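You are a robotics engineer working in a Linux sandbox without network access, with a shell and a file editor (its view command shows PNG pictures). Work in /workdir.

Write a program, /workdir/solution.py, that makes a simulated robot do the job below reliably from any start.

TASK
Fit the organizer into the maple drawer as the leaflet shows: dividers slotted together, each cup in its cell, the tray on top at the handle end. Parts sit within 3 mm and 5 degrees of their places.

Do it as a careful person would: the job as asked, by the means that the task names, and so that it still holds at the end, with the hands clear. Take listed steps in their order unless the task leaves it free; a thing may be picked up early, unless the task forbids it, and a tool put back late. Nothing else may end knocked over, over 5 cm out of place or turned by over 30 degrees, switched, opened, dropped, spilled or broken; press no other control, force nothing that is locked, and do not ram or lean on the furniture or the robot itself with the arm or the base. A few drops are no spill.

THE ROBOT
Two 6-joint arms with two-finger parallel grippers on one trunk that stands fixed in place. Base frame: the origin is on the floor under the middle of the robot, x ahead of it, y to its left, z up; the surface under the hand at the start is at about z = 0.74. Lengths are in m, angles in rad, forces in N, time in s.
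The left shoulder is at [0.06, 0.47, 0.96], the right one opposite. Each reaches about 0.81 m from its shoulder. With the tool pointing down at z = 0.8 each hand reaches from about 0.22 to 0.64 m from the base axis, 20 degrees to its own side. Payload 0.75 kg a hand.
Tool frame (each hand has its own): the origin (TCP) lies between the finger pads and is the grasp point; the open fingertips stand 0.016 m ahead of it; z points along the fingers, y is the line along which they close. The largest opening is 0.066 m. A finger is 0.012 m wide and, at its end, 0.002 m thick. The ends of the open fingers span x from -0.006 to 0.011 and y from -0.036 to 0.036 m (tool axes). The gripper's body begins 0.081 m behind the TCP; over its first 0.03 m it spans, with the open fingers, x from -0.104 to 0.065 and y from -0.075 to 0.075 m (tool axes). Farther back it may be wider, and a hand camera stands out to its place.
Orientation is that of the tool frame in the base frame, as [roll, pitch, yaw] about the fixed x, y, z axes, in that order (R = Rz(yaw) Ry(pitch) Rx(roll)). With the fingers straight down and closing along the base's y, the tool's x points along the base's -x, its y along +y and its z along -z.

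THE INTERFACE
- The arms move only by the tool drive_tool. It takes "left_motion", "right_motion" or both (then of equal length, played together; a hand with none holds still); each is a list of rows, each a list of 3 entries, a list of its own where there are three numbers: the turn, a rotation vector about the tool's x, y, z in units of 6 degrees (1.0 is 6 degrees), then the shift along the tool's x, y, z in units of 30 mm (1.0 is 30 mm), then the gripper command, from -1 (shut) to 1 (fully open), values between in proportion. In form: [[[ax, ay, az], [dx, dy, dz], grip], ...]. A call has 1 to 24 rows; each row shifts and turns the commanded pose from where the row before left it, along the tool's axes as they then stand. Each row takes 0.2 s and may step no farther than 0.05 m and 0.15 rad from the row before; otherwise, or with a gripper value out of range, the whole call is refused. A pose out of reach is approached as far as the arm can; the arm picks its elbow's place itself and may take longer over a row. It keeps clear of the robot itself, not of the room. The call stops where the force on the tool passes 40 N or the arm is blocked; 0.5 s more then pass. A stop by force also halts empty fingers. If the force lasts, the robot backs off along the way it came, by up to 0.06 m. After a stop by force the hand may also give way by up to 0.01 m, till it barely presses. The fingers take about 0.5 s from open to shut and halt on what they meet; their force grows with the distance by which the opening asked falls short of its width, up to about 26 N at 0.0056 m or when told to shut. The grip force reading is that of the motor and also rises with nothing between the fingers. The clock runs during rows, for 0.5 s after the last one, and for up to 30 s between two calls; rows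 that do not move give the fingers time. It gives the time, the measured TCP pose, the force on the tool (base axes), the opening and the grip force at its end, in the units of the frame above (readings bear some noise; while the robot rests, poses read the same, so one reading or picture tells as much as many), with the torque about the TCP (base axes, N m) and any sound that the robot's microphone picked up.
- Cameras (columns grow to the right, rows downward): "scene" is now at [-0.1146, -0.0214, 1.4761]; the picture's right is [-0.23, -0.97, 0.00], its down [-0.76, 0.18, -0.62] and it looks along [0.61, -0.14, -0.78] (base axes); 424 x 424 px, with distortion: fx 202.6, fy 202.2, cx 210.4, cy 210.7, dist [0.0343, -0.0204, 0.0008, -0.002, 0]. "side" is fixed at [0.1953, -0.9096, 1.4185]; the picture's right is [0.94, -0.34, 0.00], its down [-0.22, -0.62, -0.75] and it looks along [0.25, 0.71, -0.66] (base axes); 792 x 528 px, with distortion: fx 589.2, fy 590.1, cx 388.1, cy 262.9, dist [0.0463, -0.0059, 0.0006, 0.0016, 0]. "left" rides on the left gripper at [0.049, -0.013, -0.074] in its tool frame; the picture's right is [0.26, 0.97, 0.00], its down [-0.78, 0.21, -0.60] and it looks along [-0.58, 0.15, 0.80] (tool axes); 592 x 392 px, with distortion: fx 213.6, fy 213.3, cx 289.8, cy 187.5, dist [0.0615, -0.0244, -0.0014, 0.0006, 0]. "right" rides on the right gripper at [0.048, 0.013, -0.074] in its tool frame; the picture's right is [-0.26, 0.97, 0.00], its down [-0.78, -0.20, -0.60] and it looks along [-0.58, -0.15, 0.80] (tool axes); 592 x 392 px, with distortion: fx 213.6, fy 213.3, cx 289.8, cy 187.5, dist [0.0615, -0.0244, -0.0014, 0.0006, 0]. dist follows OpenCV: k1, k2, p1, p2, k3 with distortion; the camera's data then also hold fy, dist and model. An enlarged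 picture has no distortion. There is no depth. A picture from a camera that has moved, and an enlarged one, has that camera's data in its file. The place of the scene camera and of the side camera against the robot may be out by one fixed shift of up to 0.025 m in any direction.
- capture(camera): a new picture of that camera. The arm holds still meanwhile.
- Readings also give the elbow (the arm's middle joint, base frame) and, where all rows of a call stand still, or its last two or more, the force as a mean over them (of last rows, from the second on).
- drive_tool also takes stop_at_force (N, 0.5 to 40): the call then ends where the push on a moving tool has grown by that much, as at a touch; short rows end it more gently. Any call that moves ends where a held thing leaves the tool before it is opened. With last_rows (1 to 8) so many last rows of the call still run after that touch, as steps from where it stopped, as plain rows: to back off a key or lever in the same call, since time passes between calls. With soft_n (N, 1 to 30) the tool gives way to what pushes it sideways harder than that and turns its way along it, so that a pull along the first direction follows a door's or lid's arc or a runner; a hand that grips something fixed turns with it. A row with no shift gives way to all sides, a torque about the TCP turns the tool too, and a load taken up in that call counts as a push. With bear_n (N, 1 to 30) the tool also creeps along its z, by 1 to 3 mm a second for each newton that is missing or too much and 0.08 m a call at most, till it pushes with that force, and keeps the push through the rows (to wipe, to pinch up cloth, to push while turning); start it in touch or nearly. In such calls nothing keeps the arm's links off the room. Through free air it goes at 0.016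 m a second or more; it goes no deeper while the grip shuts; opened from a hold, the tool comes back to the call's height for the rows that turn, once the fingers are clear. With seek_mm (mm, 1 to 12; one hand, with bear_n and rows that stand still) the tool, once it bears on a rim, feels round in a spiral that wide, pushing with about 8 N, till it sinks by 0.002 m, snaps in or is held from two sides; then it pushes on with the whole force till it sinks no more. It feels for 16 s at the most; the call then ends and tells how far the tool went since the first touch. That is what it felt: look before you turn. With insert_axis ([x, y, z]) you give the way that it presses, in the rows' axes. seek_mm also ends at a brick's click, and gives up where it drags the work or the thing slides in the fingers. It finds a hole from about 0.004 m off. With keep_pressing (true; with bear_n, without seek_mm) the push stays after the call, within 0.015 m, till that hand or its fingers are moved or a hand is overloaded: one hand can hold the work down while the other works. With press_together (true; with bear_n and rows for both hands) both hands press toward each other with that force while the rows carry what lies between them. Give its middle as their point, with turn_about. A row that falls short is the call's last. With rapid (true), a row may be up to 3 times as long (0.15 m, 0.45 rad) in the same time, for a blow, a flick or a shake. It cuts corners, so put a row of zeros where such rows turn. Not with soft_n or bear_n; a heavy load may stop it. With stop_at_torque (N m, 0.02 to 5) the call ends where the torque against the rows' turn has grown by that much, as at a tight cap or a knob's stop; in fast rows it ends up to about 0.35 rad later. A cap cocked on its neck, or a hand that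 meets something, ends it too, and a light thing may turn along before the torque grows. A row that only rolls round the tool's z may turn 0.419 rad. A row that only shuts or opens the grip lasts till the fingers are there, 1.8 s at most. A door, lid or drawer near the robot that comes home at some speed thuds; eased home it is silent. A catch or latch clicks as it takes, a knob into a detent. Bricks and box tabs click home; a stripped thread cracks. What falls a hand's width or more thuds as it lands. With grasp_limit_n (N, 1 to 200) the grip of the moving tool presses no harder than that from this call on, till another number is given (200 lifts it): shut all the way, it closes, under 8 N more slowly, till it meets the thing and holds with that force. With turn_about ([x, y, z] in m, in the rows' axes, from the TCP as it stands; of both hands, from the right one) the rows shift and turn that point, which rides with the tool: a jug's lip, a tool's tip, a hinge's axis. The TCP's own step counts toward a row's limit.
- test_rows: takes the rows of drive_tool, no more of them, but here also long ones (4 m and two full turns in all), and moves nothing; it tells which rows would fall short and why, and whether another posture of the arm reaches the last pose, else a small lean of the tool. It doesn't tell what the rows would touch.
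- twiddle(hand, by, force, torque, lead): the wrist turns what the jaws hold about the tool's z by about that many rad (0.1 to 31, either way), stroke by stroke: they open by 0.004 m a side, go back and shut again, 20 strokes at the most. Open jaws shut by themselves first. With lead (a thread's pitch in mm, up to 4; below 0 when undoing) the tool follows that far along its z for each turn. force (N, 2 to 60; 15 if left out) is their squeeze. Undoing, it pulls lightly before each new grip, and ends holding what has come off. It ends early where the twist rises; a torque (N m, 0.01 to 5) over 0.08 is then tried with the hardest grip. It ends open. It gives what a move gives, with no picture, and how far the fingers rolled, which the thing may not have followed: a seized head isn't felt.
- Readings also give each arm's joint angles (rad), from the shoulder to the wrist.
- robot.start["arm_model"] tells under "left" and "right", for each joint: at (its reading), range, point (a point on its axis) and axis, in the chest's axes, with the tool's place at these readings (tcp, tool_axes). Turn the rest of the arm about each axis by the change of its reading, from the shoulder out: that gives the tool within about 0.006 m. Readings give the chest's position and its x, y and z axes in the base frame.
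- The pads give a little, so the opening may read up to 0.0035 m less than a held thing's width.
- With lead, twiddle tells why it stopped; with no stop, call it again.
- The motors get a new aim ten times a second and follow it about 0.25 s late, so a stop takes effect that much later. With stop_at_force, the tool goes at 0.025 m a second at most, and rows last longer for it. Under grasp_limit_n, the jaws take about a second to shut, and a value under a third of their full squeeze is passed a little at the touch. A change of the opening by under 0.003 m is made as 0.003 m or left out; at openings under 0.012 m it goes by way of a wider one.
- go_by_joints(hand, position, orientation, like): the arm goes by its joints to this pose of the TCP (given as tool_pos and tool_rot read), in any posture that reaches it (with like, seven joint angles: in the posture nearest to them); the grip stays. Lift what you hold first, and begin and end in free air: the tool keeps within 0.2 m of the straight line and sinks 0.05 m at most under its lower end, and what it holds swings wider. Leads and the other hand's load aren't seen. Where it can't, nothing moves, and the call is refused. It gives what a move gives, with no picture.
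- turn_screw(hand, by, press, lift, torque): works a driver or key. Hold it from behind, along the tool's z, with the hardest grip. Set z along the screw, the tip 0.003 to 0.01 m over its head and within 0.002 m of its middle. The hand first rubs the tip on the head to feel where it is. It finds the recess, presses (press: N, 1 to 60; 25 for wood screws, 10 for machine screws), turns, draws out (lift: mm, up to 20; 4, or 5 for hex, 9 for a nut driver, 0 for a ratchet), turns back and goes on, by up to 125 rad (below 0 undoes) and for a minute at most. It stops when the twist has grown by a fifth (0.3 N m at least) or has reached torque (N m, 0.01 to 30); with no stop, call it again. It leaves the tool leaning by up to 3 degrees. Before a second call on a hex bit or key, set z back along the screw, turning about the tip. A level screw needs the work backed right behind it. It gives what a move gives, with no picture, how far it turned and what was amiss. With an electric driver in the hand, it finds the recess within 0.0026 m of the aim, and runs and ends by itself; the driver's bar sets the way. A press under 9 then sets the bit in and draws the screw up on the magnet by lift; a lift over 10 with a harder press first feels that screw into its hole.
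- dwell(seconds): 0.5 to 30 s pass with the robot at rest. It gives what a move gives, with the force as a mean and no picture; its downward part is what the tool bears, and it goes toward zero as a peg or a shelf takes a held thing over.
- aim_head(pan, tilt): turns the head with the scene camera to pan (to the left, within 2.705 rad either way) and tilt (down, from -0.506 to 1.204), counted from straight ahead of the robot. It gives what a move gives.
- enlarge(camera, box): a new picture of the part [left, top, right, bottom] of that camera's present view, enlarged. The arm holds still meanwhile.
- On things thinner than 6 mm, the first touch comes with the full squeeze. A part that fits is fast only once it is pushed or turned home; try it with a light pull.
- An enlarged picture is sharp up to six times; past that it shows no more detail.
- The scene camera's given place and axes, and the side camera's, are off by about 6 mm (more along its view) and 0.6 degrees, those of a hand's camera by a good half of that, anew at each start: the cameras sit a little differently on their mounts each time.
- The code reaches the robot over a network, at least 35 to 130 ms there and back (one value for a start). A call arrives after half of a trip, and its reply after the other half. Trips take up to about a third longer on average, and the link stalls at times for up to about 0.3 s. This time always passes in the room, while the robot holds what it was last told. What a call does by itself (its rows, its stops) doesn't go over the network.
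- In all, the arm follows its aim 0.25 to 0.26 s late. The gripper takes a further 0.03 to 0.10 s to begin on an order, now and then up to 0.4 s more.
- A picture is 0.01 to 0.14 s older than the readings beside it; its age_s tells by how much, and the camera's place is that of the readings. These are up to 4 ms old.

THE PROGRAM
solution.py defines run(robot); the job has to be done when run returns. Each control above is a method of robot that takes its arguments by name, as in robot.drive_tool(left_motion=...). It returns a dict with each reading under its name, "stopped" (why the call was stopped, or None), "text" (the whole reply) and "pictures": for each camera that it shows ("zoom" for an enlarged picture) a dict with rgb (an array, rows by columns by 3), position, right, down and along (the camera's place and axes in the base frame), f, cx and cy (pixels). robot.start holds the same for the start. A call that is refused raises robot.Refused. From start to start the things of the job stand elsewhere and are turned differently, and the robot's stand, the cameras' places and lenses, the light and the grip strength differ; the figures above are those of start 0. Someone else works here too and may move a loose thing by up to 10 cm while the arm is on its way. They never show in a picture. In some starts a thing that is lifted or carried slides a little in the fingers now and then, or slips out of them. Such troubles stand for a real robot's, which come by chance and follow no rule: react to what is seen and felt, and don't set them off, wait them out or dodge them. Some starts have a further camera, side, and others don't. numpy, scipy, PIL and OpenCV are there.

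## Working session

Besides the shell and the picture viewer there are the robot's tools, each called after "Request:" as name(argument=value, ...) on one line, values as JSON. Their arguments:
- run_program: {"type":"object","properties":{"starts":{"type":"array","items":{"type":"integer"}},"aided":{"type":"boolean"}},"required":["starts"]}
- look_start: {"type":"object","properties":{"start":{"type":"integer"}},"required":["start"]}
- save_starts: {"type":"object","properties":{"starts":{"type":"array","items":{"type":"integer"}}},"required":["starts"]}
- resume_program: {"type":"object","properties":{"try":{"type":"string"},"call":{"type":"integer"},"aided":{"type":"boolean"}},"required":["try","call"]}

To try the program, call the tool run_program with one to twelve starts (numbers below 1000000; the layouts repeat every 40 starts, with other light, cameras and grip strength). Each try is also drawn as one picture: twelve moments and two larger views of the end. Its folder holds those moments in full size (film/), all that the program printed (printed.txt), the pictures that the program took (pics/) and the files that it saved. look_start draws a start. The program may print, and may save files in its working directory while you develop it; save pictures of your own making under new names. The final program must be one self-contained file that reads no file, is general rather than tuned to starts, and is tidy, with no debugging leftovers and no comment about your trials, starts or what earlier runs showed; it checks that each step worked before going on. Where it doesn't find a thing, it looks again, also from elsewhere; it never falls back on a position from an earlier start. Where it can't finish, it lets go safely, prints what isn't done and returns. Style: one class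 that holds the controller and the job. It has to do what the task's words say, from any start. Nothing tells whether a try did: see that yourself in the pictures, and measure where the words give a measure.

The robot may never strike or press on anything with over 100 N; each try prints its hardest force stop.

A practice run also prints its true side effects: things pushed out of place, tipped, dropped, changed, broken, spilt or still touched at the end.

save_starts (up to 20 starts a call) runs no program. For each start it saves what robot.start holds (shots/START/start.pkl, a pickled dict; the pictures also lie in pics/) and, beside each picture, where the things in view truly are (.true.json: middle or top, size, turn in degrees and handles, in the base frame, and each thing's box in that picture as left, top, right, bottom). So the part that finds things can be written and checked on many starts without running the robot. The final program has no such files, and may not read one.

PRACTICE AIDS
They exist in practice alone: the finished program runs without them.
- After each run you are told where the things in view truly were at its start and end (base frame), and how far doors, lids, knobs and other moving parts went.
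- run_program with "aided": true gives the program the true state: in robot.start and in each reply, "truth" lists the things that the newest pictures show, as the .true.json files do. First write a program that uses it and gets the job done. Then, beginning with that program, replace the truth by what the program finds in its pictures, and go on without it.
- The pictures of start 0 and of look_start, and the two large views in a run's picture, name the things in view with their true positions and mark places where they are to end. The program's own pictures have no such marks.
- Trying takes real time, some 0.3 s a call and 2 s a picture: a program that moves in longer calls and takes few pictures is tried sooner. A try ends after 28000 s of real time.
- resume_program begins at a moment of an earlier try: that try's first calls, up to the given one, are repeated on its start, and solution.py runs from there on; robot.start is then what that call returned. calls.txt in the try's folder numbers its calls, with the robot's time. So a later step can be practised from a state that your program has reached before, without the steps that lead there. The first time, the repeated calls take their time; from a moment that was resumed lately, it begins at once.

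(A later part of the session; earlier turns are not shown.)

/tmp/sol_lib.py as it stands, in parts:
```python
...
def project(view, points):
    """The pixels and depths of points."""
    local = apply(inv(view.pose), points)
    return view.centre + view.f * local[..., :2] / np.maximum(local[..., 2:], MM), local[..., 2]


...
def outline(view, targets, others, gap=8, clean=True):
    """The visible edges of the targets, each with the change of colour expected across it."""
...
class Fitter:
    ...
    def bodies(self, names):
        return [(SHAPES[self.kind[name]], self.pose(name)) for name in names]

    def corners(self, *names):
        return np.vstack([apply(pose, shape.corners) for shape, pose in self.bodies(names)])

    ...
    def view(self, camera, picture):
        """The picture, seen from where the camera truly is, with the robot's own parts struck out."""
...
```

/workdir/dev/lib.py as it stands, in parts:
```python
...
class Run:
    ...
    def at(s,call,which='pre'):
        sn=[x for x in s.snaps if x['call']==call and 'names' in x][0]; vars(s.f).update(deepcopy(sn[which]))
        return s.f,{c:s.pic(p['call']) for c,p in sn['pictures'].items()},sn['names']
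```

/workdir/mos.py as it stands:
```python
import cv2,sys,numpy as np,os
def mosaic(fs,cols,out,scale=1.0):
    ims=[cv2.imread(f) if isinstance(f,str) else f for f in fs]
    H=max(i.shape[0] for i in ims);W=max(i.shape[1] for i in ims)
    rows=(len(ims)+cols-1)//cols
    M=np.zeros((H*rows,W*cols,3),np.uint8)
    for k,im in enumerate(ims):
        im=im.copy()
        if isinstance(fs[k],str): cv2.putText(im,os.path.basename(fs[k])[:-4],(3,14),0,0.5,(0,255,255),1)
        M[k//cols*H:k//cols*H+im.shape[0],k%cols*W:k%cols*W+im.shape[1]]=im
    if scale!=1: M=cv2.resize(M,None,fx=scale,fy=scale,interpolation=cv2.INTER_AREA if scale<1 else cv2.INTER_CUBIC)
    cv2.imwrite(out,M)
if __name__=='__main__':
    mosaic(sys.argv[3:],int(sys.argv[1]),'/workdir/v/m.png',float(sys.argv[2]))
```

```bash
cd /workdir; cut -c1-250 runs/016_start13/dev.txt | awk -F'[][]' '($2>=102 && $2<=175) || ($2>=462 && $2<=550)' | grep -v 'travel\|jaws' | sed 's/S .* = / = /' | cut -c1-190;  cut -c1-250 runs/016_start17/dev.txt | awk -F'[][]' '($2>=501 && $2<=540)' | grep -v 'travel\|jaws' | sed 's/S .* = / = /' | cut -c1-190
```

```text
[102] PLAN first long divider 0.0s cost 0.0 right tip [29.  0. 15.] z [-0.17  0.   -0.98] w 0 z 0.008
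[102] PUT ['first long divider'] t=203.7
[103]     mv l n10 d1.9 err [ 0.5  0.7 -0.7] q [  3  -4   1 -10  -9   5] w 0.0659
[104]     mv r n8 d174.8 err [-0.1 -2.9  0.6] q [-5 -2  1  0  8  3] w 0.0051
[107]   look 1.6s  = 0.84 [130, 128] inn [-0.8 -0.2 -1.9  0.2 -0.7 -0.1]  rel [  2.1  -0.6 116.7  -0.4  -0.3  -0.4] sd [0.2 0.2 0.2 0.2 0.1 0.1]  vs truth [-2  0 -1] tilt 1
[107] ENTER ['first long divider'] t=209.8
[108]     mv r n4 d34.6 err [ 0.1 -1.2 -0.8] q [ -2  -4  11   1 -11  -2] w 0.0051
[109]     mv r n3 d18.2 err [0.1 0.4 1.2] q [ 1 -1 -3 -2  4  7] w 0.0051
[110]     mv r n2 d7.7 err [ 0.6 -2.6 -1. ] q [-4  1  2 -3  1 -1] w 0.0051
[111]     mv r n3 d13.2 err [ 1.8 -2.8 -1.1] q [-5  1  3 -3 -6 -4] w 0.0051
[112]     mv r n2 d2.2 err [ 0.6 -0.1 -1.1] q [-1  5 -6  0  4 -5] w 0.0051
[115]   look 1.8s  = 0.83 [116, 115] inn [-0.1 -0.1  0.4  0.   0.1  0.1]  rel [-0.1 -0.  48.8 -0.1  0.2  0.6] sd [0.2 0.2 0.2 0.2 0.1 0.1]  vs truth [-2  1  0] tilt 1
[116]     mv r n2 d0.5 err [-0.1 -0.3  0.6] q [-1 -4  5  1 -5 -6] w 0.0051
[117]     mv r n2 d0.7 err [ 0.2 -0.6 -0.7] q [ 0  1  1 -4 -1  6] w 0.0051
[118]     mv r n2 d0.9 err [-0.2  0.4 -0.2] q [ -1   3  -4   6   5 -12] w 0.0051
[119]     mv r n2 d0.5 err [ 0.4 -0.4 -0.1] q [ 0  3 -6 -3  6 -1] w 0.0051
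[120]     mv r n2 d0.6 err [ 0.1 -0.3  0.6] q [ 0 -1 -1 -3  2  4] w 0.0051
[121]     mv r n4 d21.6 err [ 0.1 -0.2  1.1] q [ 0 -1 -2 -1  4  2] w 0.0051
[124]   look 1.3s  = 0.83 [108, 108] inn [-0.2  0.2  0.6  0.2  0.1 -0.1]  rel [ 0.1  0.  29.6  0.1  0.1  0.1] sd [0.2 0.2 0.2 0.2 0.2 0.1]  vs truth [-3  1  1] tilt 1
[125]     mv r n3 d9.5 err [-0.6 -0.2 -1. ] q [ 1  1  2 -1 -1  1] w 0.0051
[128]   look 1.6s  = 0.85 [101, 102] inn [ 0.1 -0.1 -0.  -0.  -0.1 -0. ]  rel [ 0.3 -0.9 18.9 -0.3 -0.1 -0. ] sd [0.2 0.2 0.2 0.2 0.2 0.1]  vs truth [-2  1  1] tilt 1
[129]     mv r n3 d9.0 err [-0.7  0.4  0.2] q [ 2 -1  1 -2  0  5] w 0.0051
[132]   look 1.4s  = 0.87 [101, 99] inn [-0.1 -0.2  0.2 -0.2  0.   0.1]  rel [-0.4 -0.8 10.4 -0.4  0.   0.1] sd [0.2 0.2 0.2 0.2 0.2 0.1]  vs truth [-3  1  1] tilt 1
[133]     mv r n3 d10.3 err [-1.1  0.4  0.8] q [ 2 -1 -1 -1  6  2] w 0.0051
[136]   look 1.5s  = 0.79 [91, 87] inn [-0.1 -0.1 -0.4 -0.1  0.2 -0.1]  rel [-0.2 -0.8  0.4 -0.6  0.   0. ] sd [0.2 0.2 0.2 0.2 0.2 0.1]  vs truth [-3  1  1] tilt 1
[136] LET_GO ['first long divider', 'drawer'] t=241.4
[138]     mv r n6 d59.9 err [-0.4  0.   0.2] q [ 0 -4  7  1 -7  4] w 0.0262
[140]     mv r n21 d408.2 err [ 0.4 -0.8 -0.2] q [-4  1  2  4 -1 -5] w 0.0262
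[141] INSPECT ['first long divider'] t=255.3
[144]   look 4.3s  = 0.93 [138, 169, 170] inn [ 0.2 -0.2  0.   0.3  1.3  0.9]  rel [ 0.  -1.   0.4 -0.3  1.3  1. ] sd [0.2 0.2 0.2 0.3 0.1 0.1]  vs truth [-3  0  1] tilt 0
[144] INSTALL ['first long divider'] t=255.3
[144] PRESS ['first long divider'] t=255.3
[147]     mv r n17 d515.4 err [-3.5  2.3  0.6] q [ 9 -3  3 -8  2  5] w 0.0
[148]     mv r n5 d42.8 err [-0.6 -0.3 -3. ] q [  0   1   8   2 -10  -2] w 0.0
[149]     mv r n2 d3.0 err [-0.7  0.1 -1. ] q [ 0  0  3  5 -1 -3] w 0.0
[150]     mv r n7 d23.0 err [ 0.2  0.2 10. ] q [  0 -17  -1   1  15   2] w 0.0
[151]     mv r n4 d35.9 err [-0.5 -0.2 -0. ] q [ 0 -4  8  2 -7 -2] w 0.0
[152]     mv r n6 d59.9 err [-0.7 -0.   0.8] q [ 1  0 -3  0  6 -2] w 0.0
[154]     mv r n16 d481.2 err [ 0.5 -1.4  1.4] q [-3  0 -5 -2  1  3] w 0.0
[155] INSPECT ['first long divider'] t=286.7
[158]   look 3.6s  = 0.91 [145, 171, 173] inn [-0.4  0.   0.3  0.1 -0.3 -0.2]  rel [-0.3 -1.   0.7 -0.2  1.1  0.8] sd [0.2 0.2 0.2 0.3 0.1 0.1]  vs truth [-3  1  1] tilt 0
[158] INSTALL ['first long divider'] t=286.7
[158] PRESS ['first long divider'] t=286.7
[161]     mv r n17 d517.5 err [ 0.6 -0.8  0. ] q [-2 -1  2  3 -2 -2] w 0.0
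[162]     mv r n5 d42.3 err [ 0.9 -1.3  1.4] q [-3 -3  2  1  1  1] w 0.0
[163]     mv r n2 d2.1 err [ 1.1 -0.   0.3] q [ -1   6 -13  -1  11   0] w 0.0
[164]     mv r n2 d1.1 err [ 0.4 -0.7 -0.9] q [-1  4 -5  0  6 -1] w 0.0
[165]     mv r n7 d22.7 err [0.5 1.  9.5] q [  0 -17   3   4   5  -2] w 0.0
[166]     mv r n4 d36.0 err [-1.2 -1.4 -0.6] q [ 1 -1  1 -3  8  5] w 0.0
[167]     mv r n6 d60.0 err [-1.9  1.7  0.1] q [ 4  0 -2  1  3 -8] w 0.0
[169]     mv r n16 d483.0 err [ 1.8 -0.8  0.7] q [ 1  2 -5 -2 -6  0] w 0.0
[170] INSPECT ['first long divider'] t=319.1
[173]   look 3.7s  = 0.94 [139, 176, 176] inn [ 0.1  0.7 -1.  -0.2 -0.5 -0.3]  rel [-0.3 -0.3 -0.3 -0.5  0.6  0.4] sd [0.2 0.2 0.2 0.3 0.1 0.1]  vs truth [-3  0  0] tilt 0
[173] INSTALL ['second long divider'] t=319.1
[174]     mv l n11 d2.4 err [-0.1 -0.1 -0. ] q [-3 -1  1  5 -1 -5] w 0.0659
[175]     mv r n5 d0.9 err [ 0.1 -0.4 -0.2] q [-2 -1  2  1 -2  1] w 0.0659
[462]     mv r n10 d119.6 err [-0.4 -0.4  0.4] q [ 1 -3  3 -2 -2 -3] w 0.0543
[462] PLAN white cup 0.0s cost 1.0 right tip [ 0. -0. 43.] z [-0.26 -0.   -0.96] w 0 z 0.008
[462] PUT ['white cup'] t=803.6
[463]     mv l n7 d2.2 err [0.1 0.4 0.2] q [-4  3 -2  3  6  2] w 0.0659
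[465]     mv r n25 d285.7 err [-0.7  0.2 -1.1] q [ 2  3 -2 -4  4 -1] w 0.0543
[468]   look 3.3s  = 0.69 [81, 81] inn [ 0.3  1.2  0.6  1.9 -0.1  0.2]  rel [  0.8   1.6 116.6   2.   -0.6   0.4] sd [0.2 0.2 0.2 0.2 0.2 0.2]  vs truth [-3 -1  0] tilt 0
[469]     mv r n2 d0.5 err [-1.8 -1.4 -3.6] q [-2  3  4  4  7  0] w 0.0543
[470]     mv r n2 d4.3 err [0.6 1.1 2.3] q [ 2 -2 -2 -2 -2  2] w 0.0543
[471]     mv r n2 d2.6 err [-1.2  0.8 -1.4] q [ 2 -2  8 -1 -4  3] w 0.0543
[472]     mv r n2 d2.0 err [-0.1 -0.2 -2.1] q [-1  6 -5  2  4 -1] w 0.0543
[473]     mv r n10 d65.9 err [-0.8 -1.1  0.9] q [-1 -6  9 -1 -3  4] w 0.0543
[476]   look 2.1s  = 0.68 [69, 73] inn [-0.2  0.2 -0.2  0.2  0.2  0. ]  rel [ 0.9  1.7 49.4 -0.2 -0.1 -0.1] sd [0.2 0.2 0.2 0.2 0.2 0.2]  vs truth [-2 -1  0] tilt 2
[477]     mv r n2 d2.0 err [-1.1 -0.8 -1.1] q [ 0  4 -5 -2 12  4] w 0.0543
[478]     mv r n2 d1.8 err [-0.2  0.1  0.3] q [ 0 -2  2 -1 -1  0] w 0.0543
[479]     mv r n4 d21.3 err [0.6 0.6 1.9] q [ 0 -1 -5  2  3  0] w 0.0543
[482]   look 2.3s  = 0.69 [62, 63] inn [ 0.1  0.1 -0.   0.1 -0.2  0.1]  rel [-0.1 -0.4 30.3 -0.4 -0.1  0.1] sd [0.2 0.2 0.2 0.2 0.2 0.2]  vs truth [-2 -2  0] tilt 2
[483]     mv r n6 d25.3 err [1.  0.4 0.9] q [-1 -3  3  2 -9 -3] w 0.0543
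[486]   look 1.9s  = 0.69 [61, 61] inn [ 0.1  0.1  0.1  0.1 -0.1 -0.1]  rel [-0.7 -0.8  6.4 -0.2  0.1  0.1] sd [0.2 0.2 0.2 0.2 0.2 0.2]  vs truth [-3 -2  1] tilt 2
[487]     mv r n2 d1.6 err [-0.   0.8 -1. ] q [ 2  3 -3 -3  1  2] w 0.0543
[488]     mv r n3 d6.1 err [0.9 1.  3. ] q [ 2 -3 -4 -3  2  2] w 0.0543
[491]   look 2.0s  = 0.67 [60, 60] inn [-0.1 -0.  -0.  -0.   0.2 -0. ]  rel [-1.3 -1.2  1.2 -0.2  0.5  0.2] sd [0.2 0.2 0.2 0.2 0.2 0.2]  vs truth [-3 -1  1] tilt 3
[491] LET_GO ['white cup', 'drawer'] t=844.5
[493]     mv r n6 d59.9 err [ 1.4 -0.2  0.8] q [-1  3 -7  0  2 -1] w 0.0659
[495]     mv r n18 d433.4 err [-1.3 -1.1  1.4] q [-6 -6 -1 -1  4 -8] w 0.0659
[495] INSPECT ['white cup'] t=857.7
[498]   look 3.3s  = 0.79 [51, 50, 6] inn [-0.6 -0.9 -2.3 -0.2 -0.3  0.4]  rel [-2.  -2.2 -1.  -0.4  0.1  0.6] sd [0.4 0.4 0.2 0.4 0.3 0.5]  vs truth [-3 -1  0] tilt 0
[498] INSTALL ['white cup'] t=857.7
[501]   look 3.1s  = 0.92 [1042,
[501] PLAN white cup 0.9s cost 4.2 right tip [  0. -26.  44.] z [-0.42  0.   -0.91] w 3 z 0.008
[501] GRASP ['white cup', 'right'] t=857.7
[503]     mv r n18 d452.0 err [-2.5  2.2 -2. ] q [ 4 -1  8  5 -5  2] w 0.022
[506]   look 4.9s  = 0.87 [799, 8
[507]     mv r n4 d28.9 err [-1.2  2.3 -0.2] q [ 5  2 -4 -4  5 10] w 0.022
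[508]     mv r n2 d2.6 err [-0.6  0.3 -2.4] q [ 0  1  7  0 -8 -2] w 0.022
[511]   look 2.9s  = 0.86 [744, 74
[512]     mv r n3 d27.9 err [-0.5  0.1  0. ] q [ 1 -1  2 -1  0 -1] w 0.022
[515]   look 3.2s  = 0.82 [662, 662
[517]     mv r n10 d117.4 err [-0.1 -0.1 -3. ] q [ 0  4  1 -2 -1 -3] w 0.0017
[517] PLAN white cup 0.0s cost 0.7 right tip [ -1. -26.  44.] z [-0.42 -0.   -0.91] w 0 z 0.008
[517] PUT ['white cup'] t=893.4
[518]     mv r n3 d4.1 err [1.6 0.8 2.1] q [-1 -1 -3  0 -6  1] w 0.0017
[521]   look 2.1s  = 0.71 [60, 50] inn [-1.  -1.   0.5 -0.7  1.2 -0. ]  rel [ -3.6  -1.7 119.4  -1.1   1.7  -0. ] sd [0.2 0.2 0.2 0.4 0.2 0.4]  vs truth [-2  0  0] tilt 2
[522]     mv r n2 d3.4 err [-0.  -0.1 -0.2] q [-1  3 -7  3  6  0] w 0.0017
[523]     mv r n10 d68.0 err [0.2 0.  1.5] q [-1 -1 -4  4  4  6] w 0.0017
[526]   look 1.8s  = 0.67 [48, 47] inn [ 0.  -0.2 -0.   0.  -0.1  0.1]  rel [-0.  -0.4 50.2 -0.4 -0.3 -0.3] sd [0.2 0.3 0.3 0.3 0.2 0.3]  vs truth [-3  0  1] tilt 2
[527]     mv r n4 d22.4 err [ 0.6 -1.9  0.1] q [-2 -5 10 -5 -9  5] w 0.0017
[530]   look 1.6s  = 0.61 [36, 40] inn [ 0.2  0.2  0.1  0.9  0.1 -0. ]  rel [-0.6  2.4 27.8  1.   0.2 -0.4] sd [0.3 0.3 0.3 0.4 0.4 0.5]  vs truth [-3  0  1] tilt 1
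[531]     mv r n5 d22.6 err [ 0.1 -0.9  1.6] q [-2 -4  1  4  3 -1] w 0.0017
[534]   look 1.7s  = 0.65 [29, 34] inn [ 0.2  0.   0.1  0.3 -0.1 -0.5]  rel [-0.2  1.9  5.9  0.4 -0.3 -0.9] sd [0.6 0.4 0.4 0.6 0.6 0.7]  vs truth [-2 -1  1] tilt 2
[535]     mv r n2 d2.0 err [-0.3 -1.6 -1.8] q [-1  2  2 -6  1  7] w 0.0017
[536]     mv r n2 d2.3 err [-0.6  0.1 -1. ] q [ 0  0  2  4 -1 -2] w 0.0017
[537]     mv r n2 d1.2 err [1.1 0.5 0.2] q [ -1  -1   3  -1 -11  -2] w 0.0017
[538]     mv r n2 d1.2 err [ 0.3 -0.2  0.6] q [-1  0 -1  1  1 -1] w 0.0017
[539]     mv r n3 d7.6 err [0.5 0.3 2.4] q [ 0 -3 -1  1  1 -5] w 0.0017
[542]   look 1.6s  = 0.64 [29, 30] inn [ 0.1  0.   0.3 -0.1 -0.1  0. ]  rel [-1.4 -0.   0.5  0.  -0.   0.1] sd [0.6 0.5 0.4 0.6 0.6 0.6]  vs truth [-2 -1  0] tilt 2
[542] LET_GO ['white cup', 'drawer'] t=919.5
[544]     mv r n6 d59.9 err [-0.2 -0.2 -0.7] q [ 0  2 -1  0  2 -1] w 0.0219
[545]     mv r n18 d449.4 err [-1.  -1.4  1.3] q [-6 -5 -1 -2  2 -7] w 0.0219
[546] INSPECT ['white cup'] t=931.6
[549]   look 3.0s  = 0.86 [51, 51, 51] inn [ 0.3 -0.9 -1.8 -0.2  0.1  0.5]  rel [-1.1 -0.9 -1.3 -0.2  0.1  0.6] sd [0.4 0.4 0.2 0.3 0.3 0.5]  vs truth [-3 -1  0] tilt 0
[549] INSTALL ['blue cup'] t=931.6
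[550]     mv l n5 d2.2 err [ 0.8 -1.  -0. ] q [ 4 -1  0 -1 -8  5] w 0.0659
[501]     mv r n10 d124.7 err [ 0.6  1.1 -2.5] q [  1   9 -10   2   3  -2] w 0.0018
[501] PLAN blue cup 0.0s cost 0.6 right tip [-26.  -9.  45.] z [ 0.   -0.5  -0.87] w 0 z 0.008
[501] PUT ['blue cup'] t=822.9
[502]     mv l n5 d1.9 err [-0.4 -0.2 -0.5] q [-1  1  3  5  2 -4] w 0.066
[503]     mv r n18 d262.2 err [-0.   0.7 -0. ] q [ 1  3 -6  2  7  2] w 0.0018
[506]   look 2.7s  = 0.75 [80, 81] inn [-1.9  1.5  0.6  2.5  2.6  0.6]  rel [ -1.3   1.8 118.9   3.2   2.6   0.4] sd [0.2 0.2 0.2 0.2 0.2 0.3]  vs truth [-2 -2  2] tilt 2
[507]     mv r n3 d3.6 err [-0.3 -1.   0. ] q [-1 -2  3 -1  0 -1] w 0.0018
[508]     mv r n10 d68.4 err [-1.5 -1.4  0.3] q [-2 -7 11  1 -7  8] w 0.0018
[511]   look 2.0s  = 0.75 [64, 65] inn [ 0.2  0.6 -0.1  0.7 -0.1  0.1]  rel [-0.6  2.6 48.8  0.6 -0.7 -0.3] sd [0.2 0.2 0.2 0.2 0.2 0.3]  vs truth [-3 -2  1] tilt 3
[512]     mv r n2 d2.7 err [-1.4  0.2 -2. ] q [ 3  2  5 -7 -3  9] w 0.0018
[513]     mv r n2 d2.5 err [ 1.  -1.1  1. ] q [-2 -2  1 -5  1  0] w 0.0018
[514]     mv r n2 d1.8 err [ 0.1  0.5 -1.3] q [ 0  4 -2  2 -1  7] w 0.0018
[515]     mv r n4 d19.9 err [ 0.1 -0.4 -0.8] q [-1  1  2 -6 -3 -1] w 0.0018
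[518]   look 2.7s  = 0.73 [52, 52] inn [ 0.1  0.9  0.2  1.1 -0.2  0.2]  rel [-0.2  1.4 27.3  1.3 -0.2  0.5] sd [0.2 0.2 0.2 0.2 0.2 0.3]  vs truth [-3 -2  1] tilt 3
[519]     mv r n5 d22.5 err [0.1 0.2 1.7] q [ -1  -4   0  10  -1 -17] w 0.0018
[522]   look 1.5s  = 0.76 [44, 47] inn [-0.4  1.   0.5  0.9  0.2  0.2]  rel [0.2 1.9 7.  0.9 0.3 0.6] sd [0.3 0.2 0.3 0.3 0.3 0.3]  vs truth [-4 -3  2] tilt 4
[523]     mv r n2 d2.2 err [0.5 0.  0.3] q [ -1  -1   3 -16  -5  10] w 0.0018
[524]     mv r n2 d0.6 err [-0.9  0.4 -0.2] q [  0  -1   0  13  -2 -18] w 0.0018
[525]     mv r n2 d1.0 err [-0.   0.5  0.7] q [  1  -1   2 -10  -2  10] w 0.0018
[526]     mv r n3 d7.8 err [0.6 0.7 4. ] q [ 2 -8  0 -2  4 -4] w 0.0018
[529]   look 2.1s  = 0.74 [44, 42] inn [-0.3 -4.  -0.4 -4.3  0.3 -0.4]  rel [ 0.5 -4.2  1.3 -4.5  0.1 -0.3] sd [0.3 0.5 0.3 0.5 0.3 0.3]  vs truth [-2 -3  1] tilt 5
[529] LET_GO ['blue cup', 'drawer'] t=857.1
[531]     mv r n6 d60.1 err [-0.6  1.4  1.7] q [ 3 -3 -2  2  3  3] w 0.0218
[533]     mv r n17 d394.0 err [ 0.2 -1.8  1.3] q [-5 -3 -3 -1 -2 -9] w 0.0218
[534] INSPECT ['blue cup'] t=872.1
[537]   look 3.4s  = 0.92 [93, 95, 81] inn [ 1.   1.  -2.8  4.2  0.2 -0.1]  rel [ 1.5 -3.5 -1.5 -0.3  0.2 -0.4] sd [0.4 0.3 0.2 0.2 0.3 0.4]  vs truth [-2 -1  0] tilt 0
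[537] INSTALL ['blue cup'] t=872.1
[540]   look 3.5s S D:0.92/446 fld:0.98/52 sld:1.00/60 fcd:0.72/18 scd:0.82/17 wc:0.64/11 bc:0.92/36 | L D:0.84/317 fld:0.93/27 sld:1.00/40 fcd:0.93/14 scd:0.93/30 wc:1.00/6 bc:0.94/16 | R D
[540] PLAN blue cup 2.8s cost 1.9 right tip [  0. -26.  44.] z [ 0.  0. -1.] w 3 z 0.008
[540] GRASP ['blue cup', 'right'] t=872.1
```

```bash
cd /workdir; python mos.py 1 0.8 runs/016_start13/fit144.jpg runs/016_start13/fit468.jpg runs/016_start17/fit506.jpg runs/016_start17/fit522.jpg
```

```text
(no output)
```

View /workdir/v/m.png

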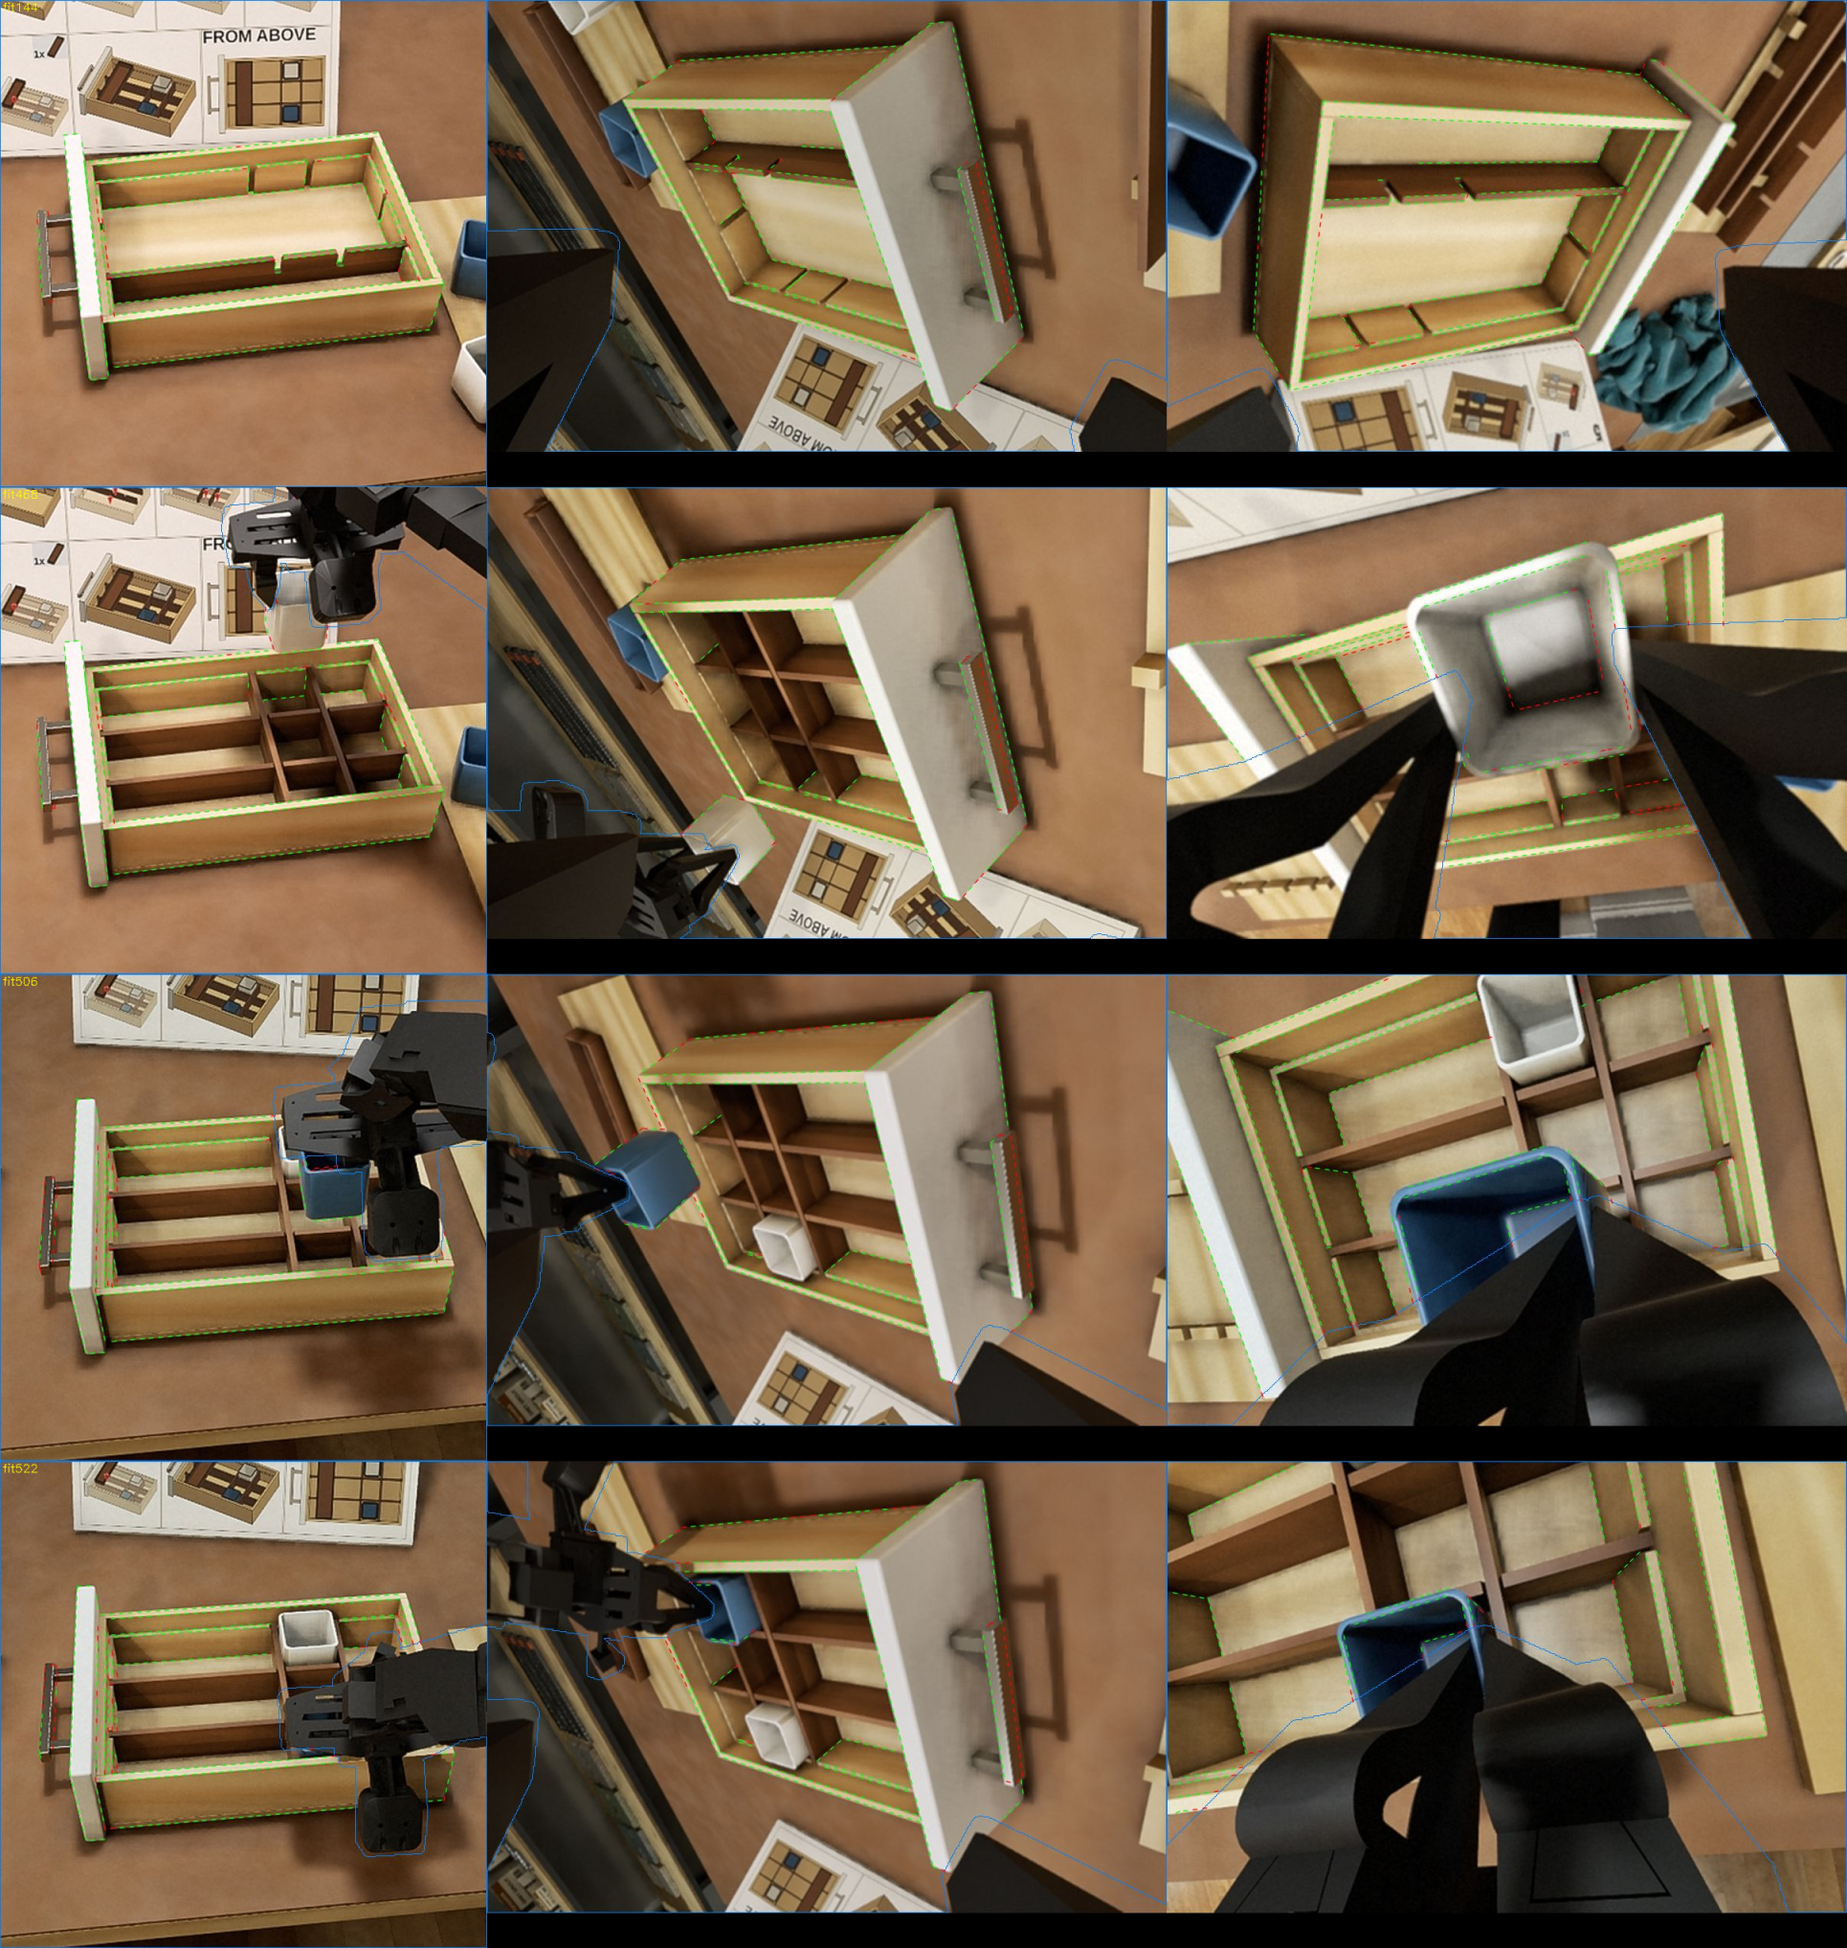

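```bash
cd /workdir; cat > dev/t31.py <<'E'
from lib import *
ims=[]
for run,call in [('016_start13',468),('016_start13',460),('016_start17',506),('016_start13',568)]:
    R=Run(run); calls=[s['call'] for s in R.snaps if 'names' in s]; call=min(calls,key=lambda c:abs(c-call))
    f,p,n=R.at(call,'post'); v=f.view('right',p['right']); name=[x for x in n if 'cup' in x][0]
    px=project(v,f.corners(name))[0]; lo=np.maximum(px.min(0)-10,0).astype(int); hi=np.minimum(px.max(0)+10,v.rgb.shape[1::-1]).astype(int)
    k=800/max(hi-lo); im=cv2.resize(v.rgb[lo[1]:hi[1],lo[0]:hi[0],::-1],None,fx=k,fy=k,interpolation=cv2.INTER_CUBIC)
    if 'blue' in name: im=(255*(im/255)**0.55).astype(np.uint8)
    e=outline(v,f.bodies([name]),[],4,False)
    for u in e.pixel: cv2.circle(im,tuple((((u-lo+.5)*k-.5)*16).astype(int).tolist()),16,(0,0,255),-1,cv2.LINE_AA,4)
    ims.append(cv2.copyMakeBorder(im,0,805-im.shape[0],0,805-im.shape[1],0))
cv2.imwrite('/workdir/v/m.png',np.vstack([np.hstack(ims[:2]),np.hstack(ims[2:])]))
E
cd dev; python t31.py
```

```text
(no output)
```

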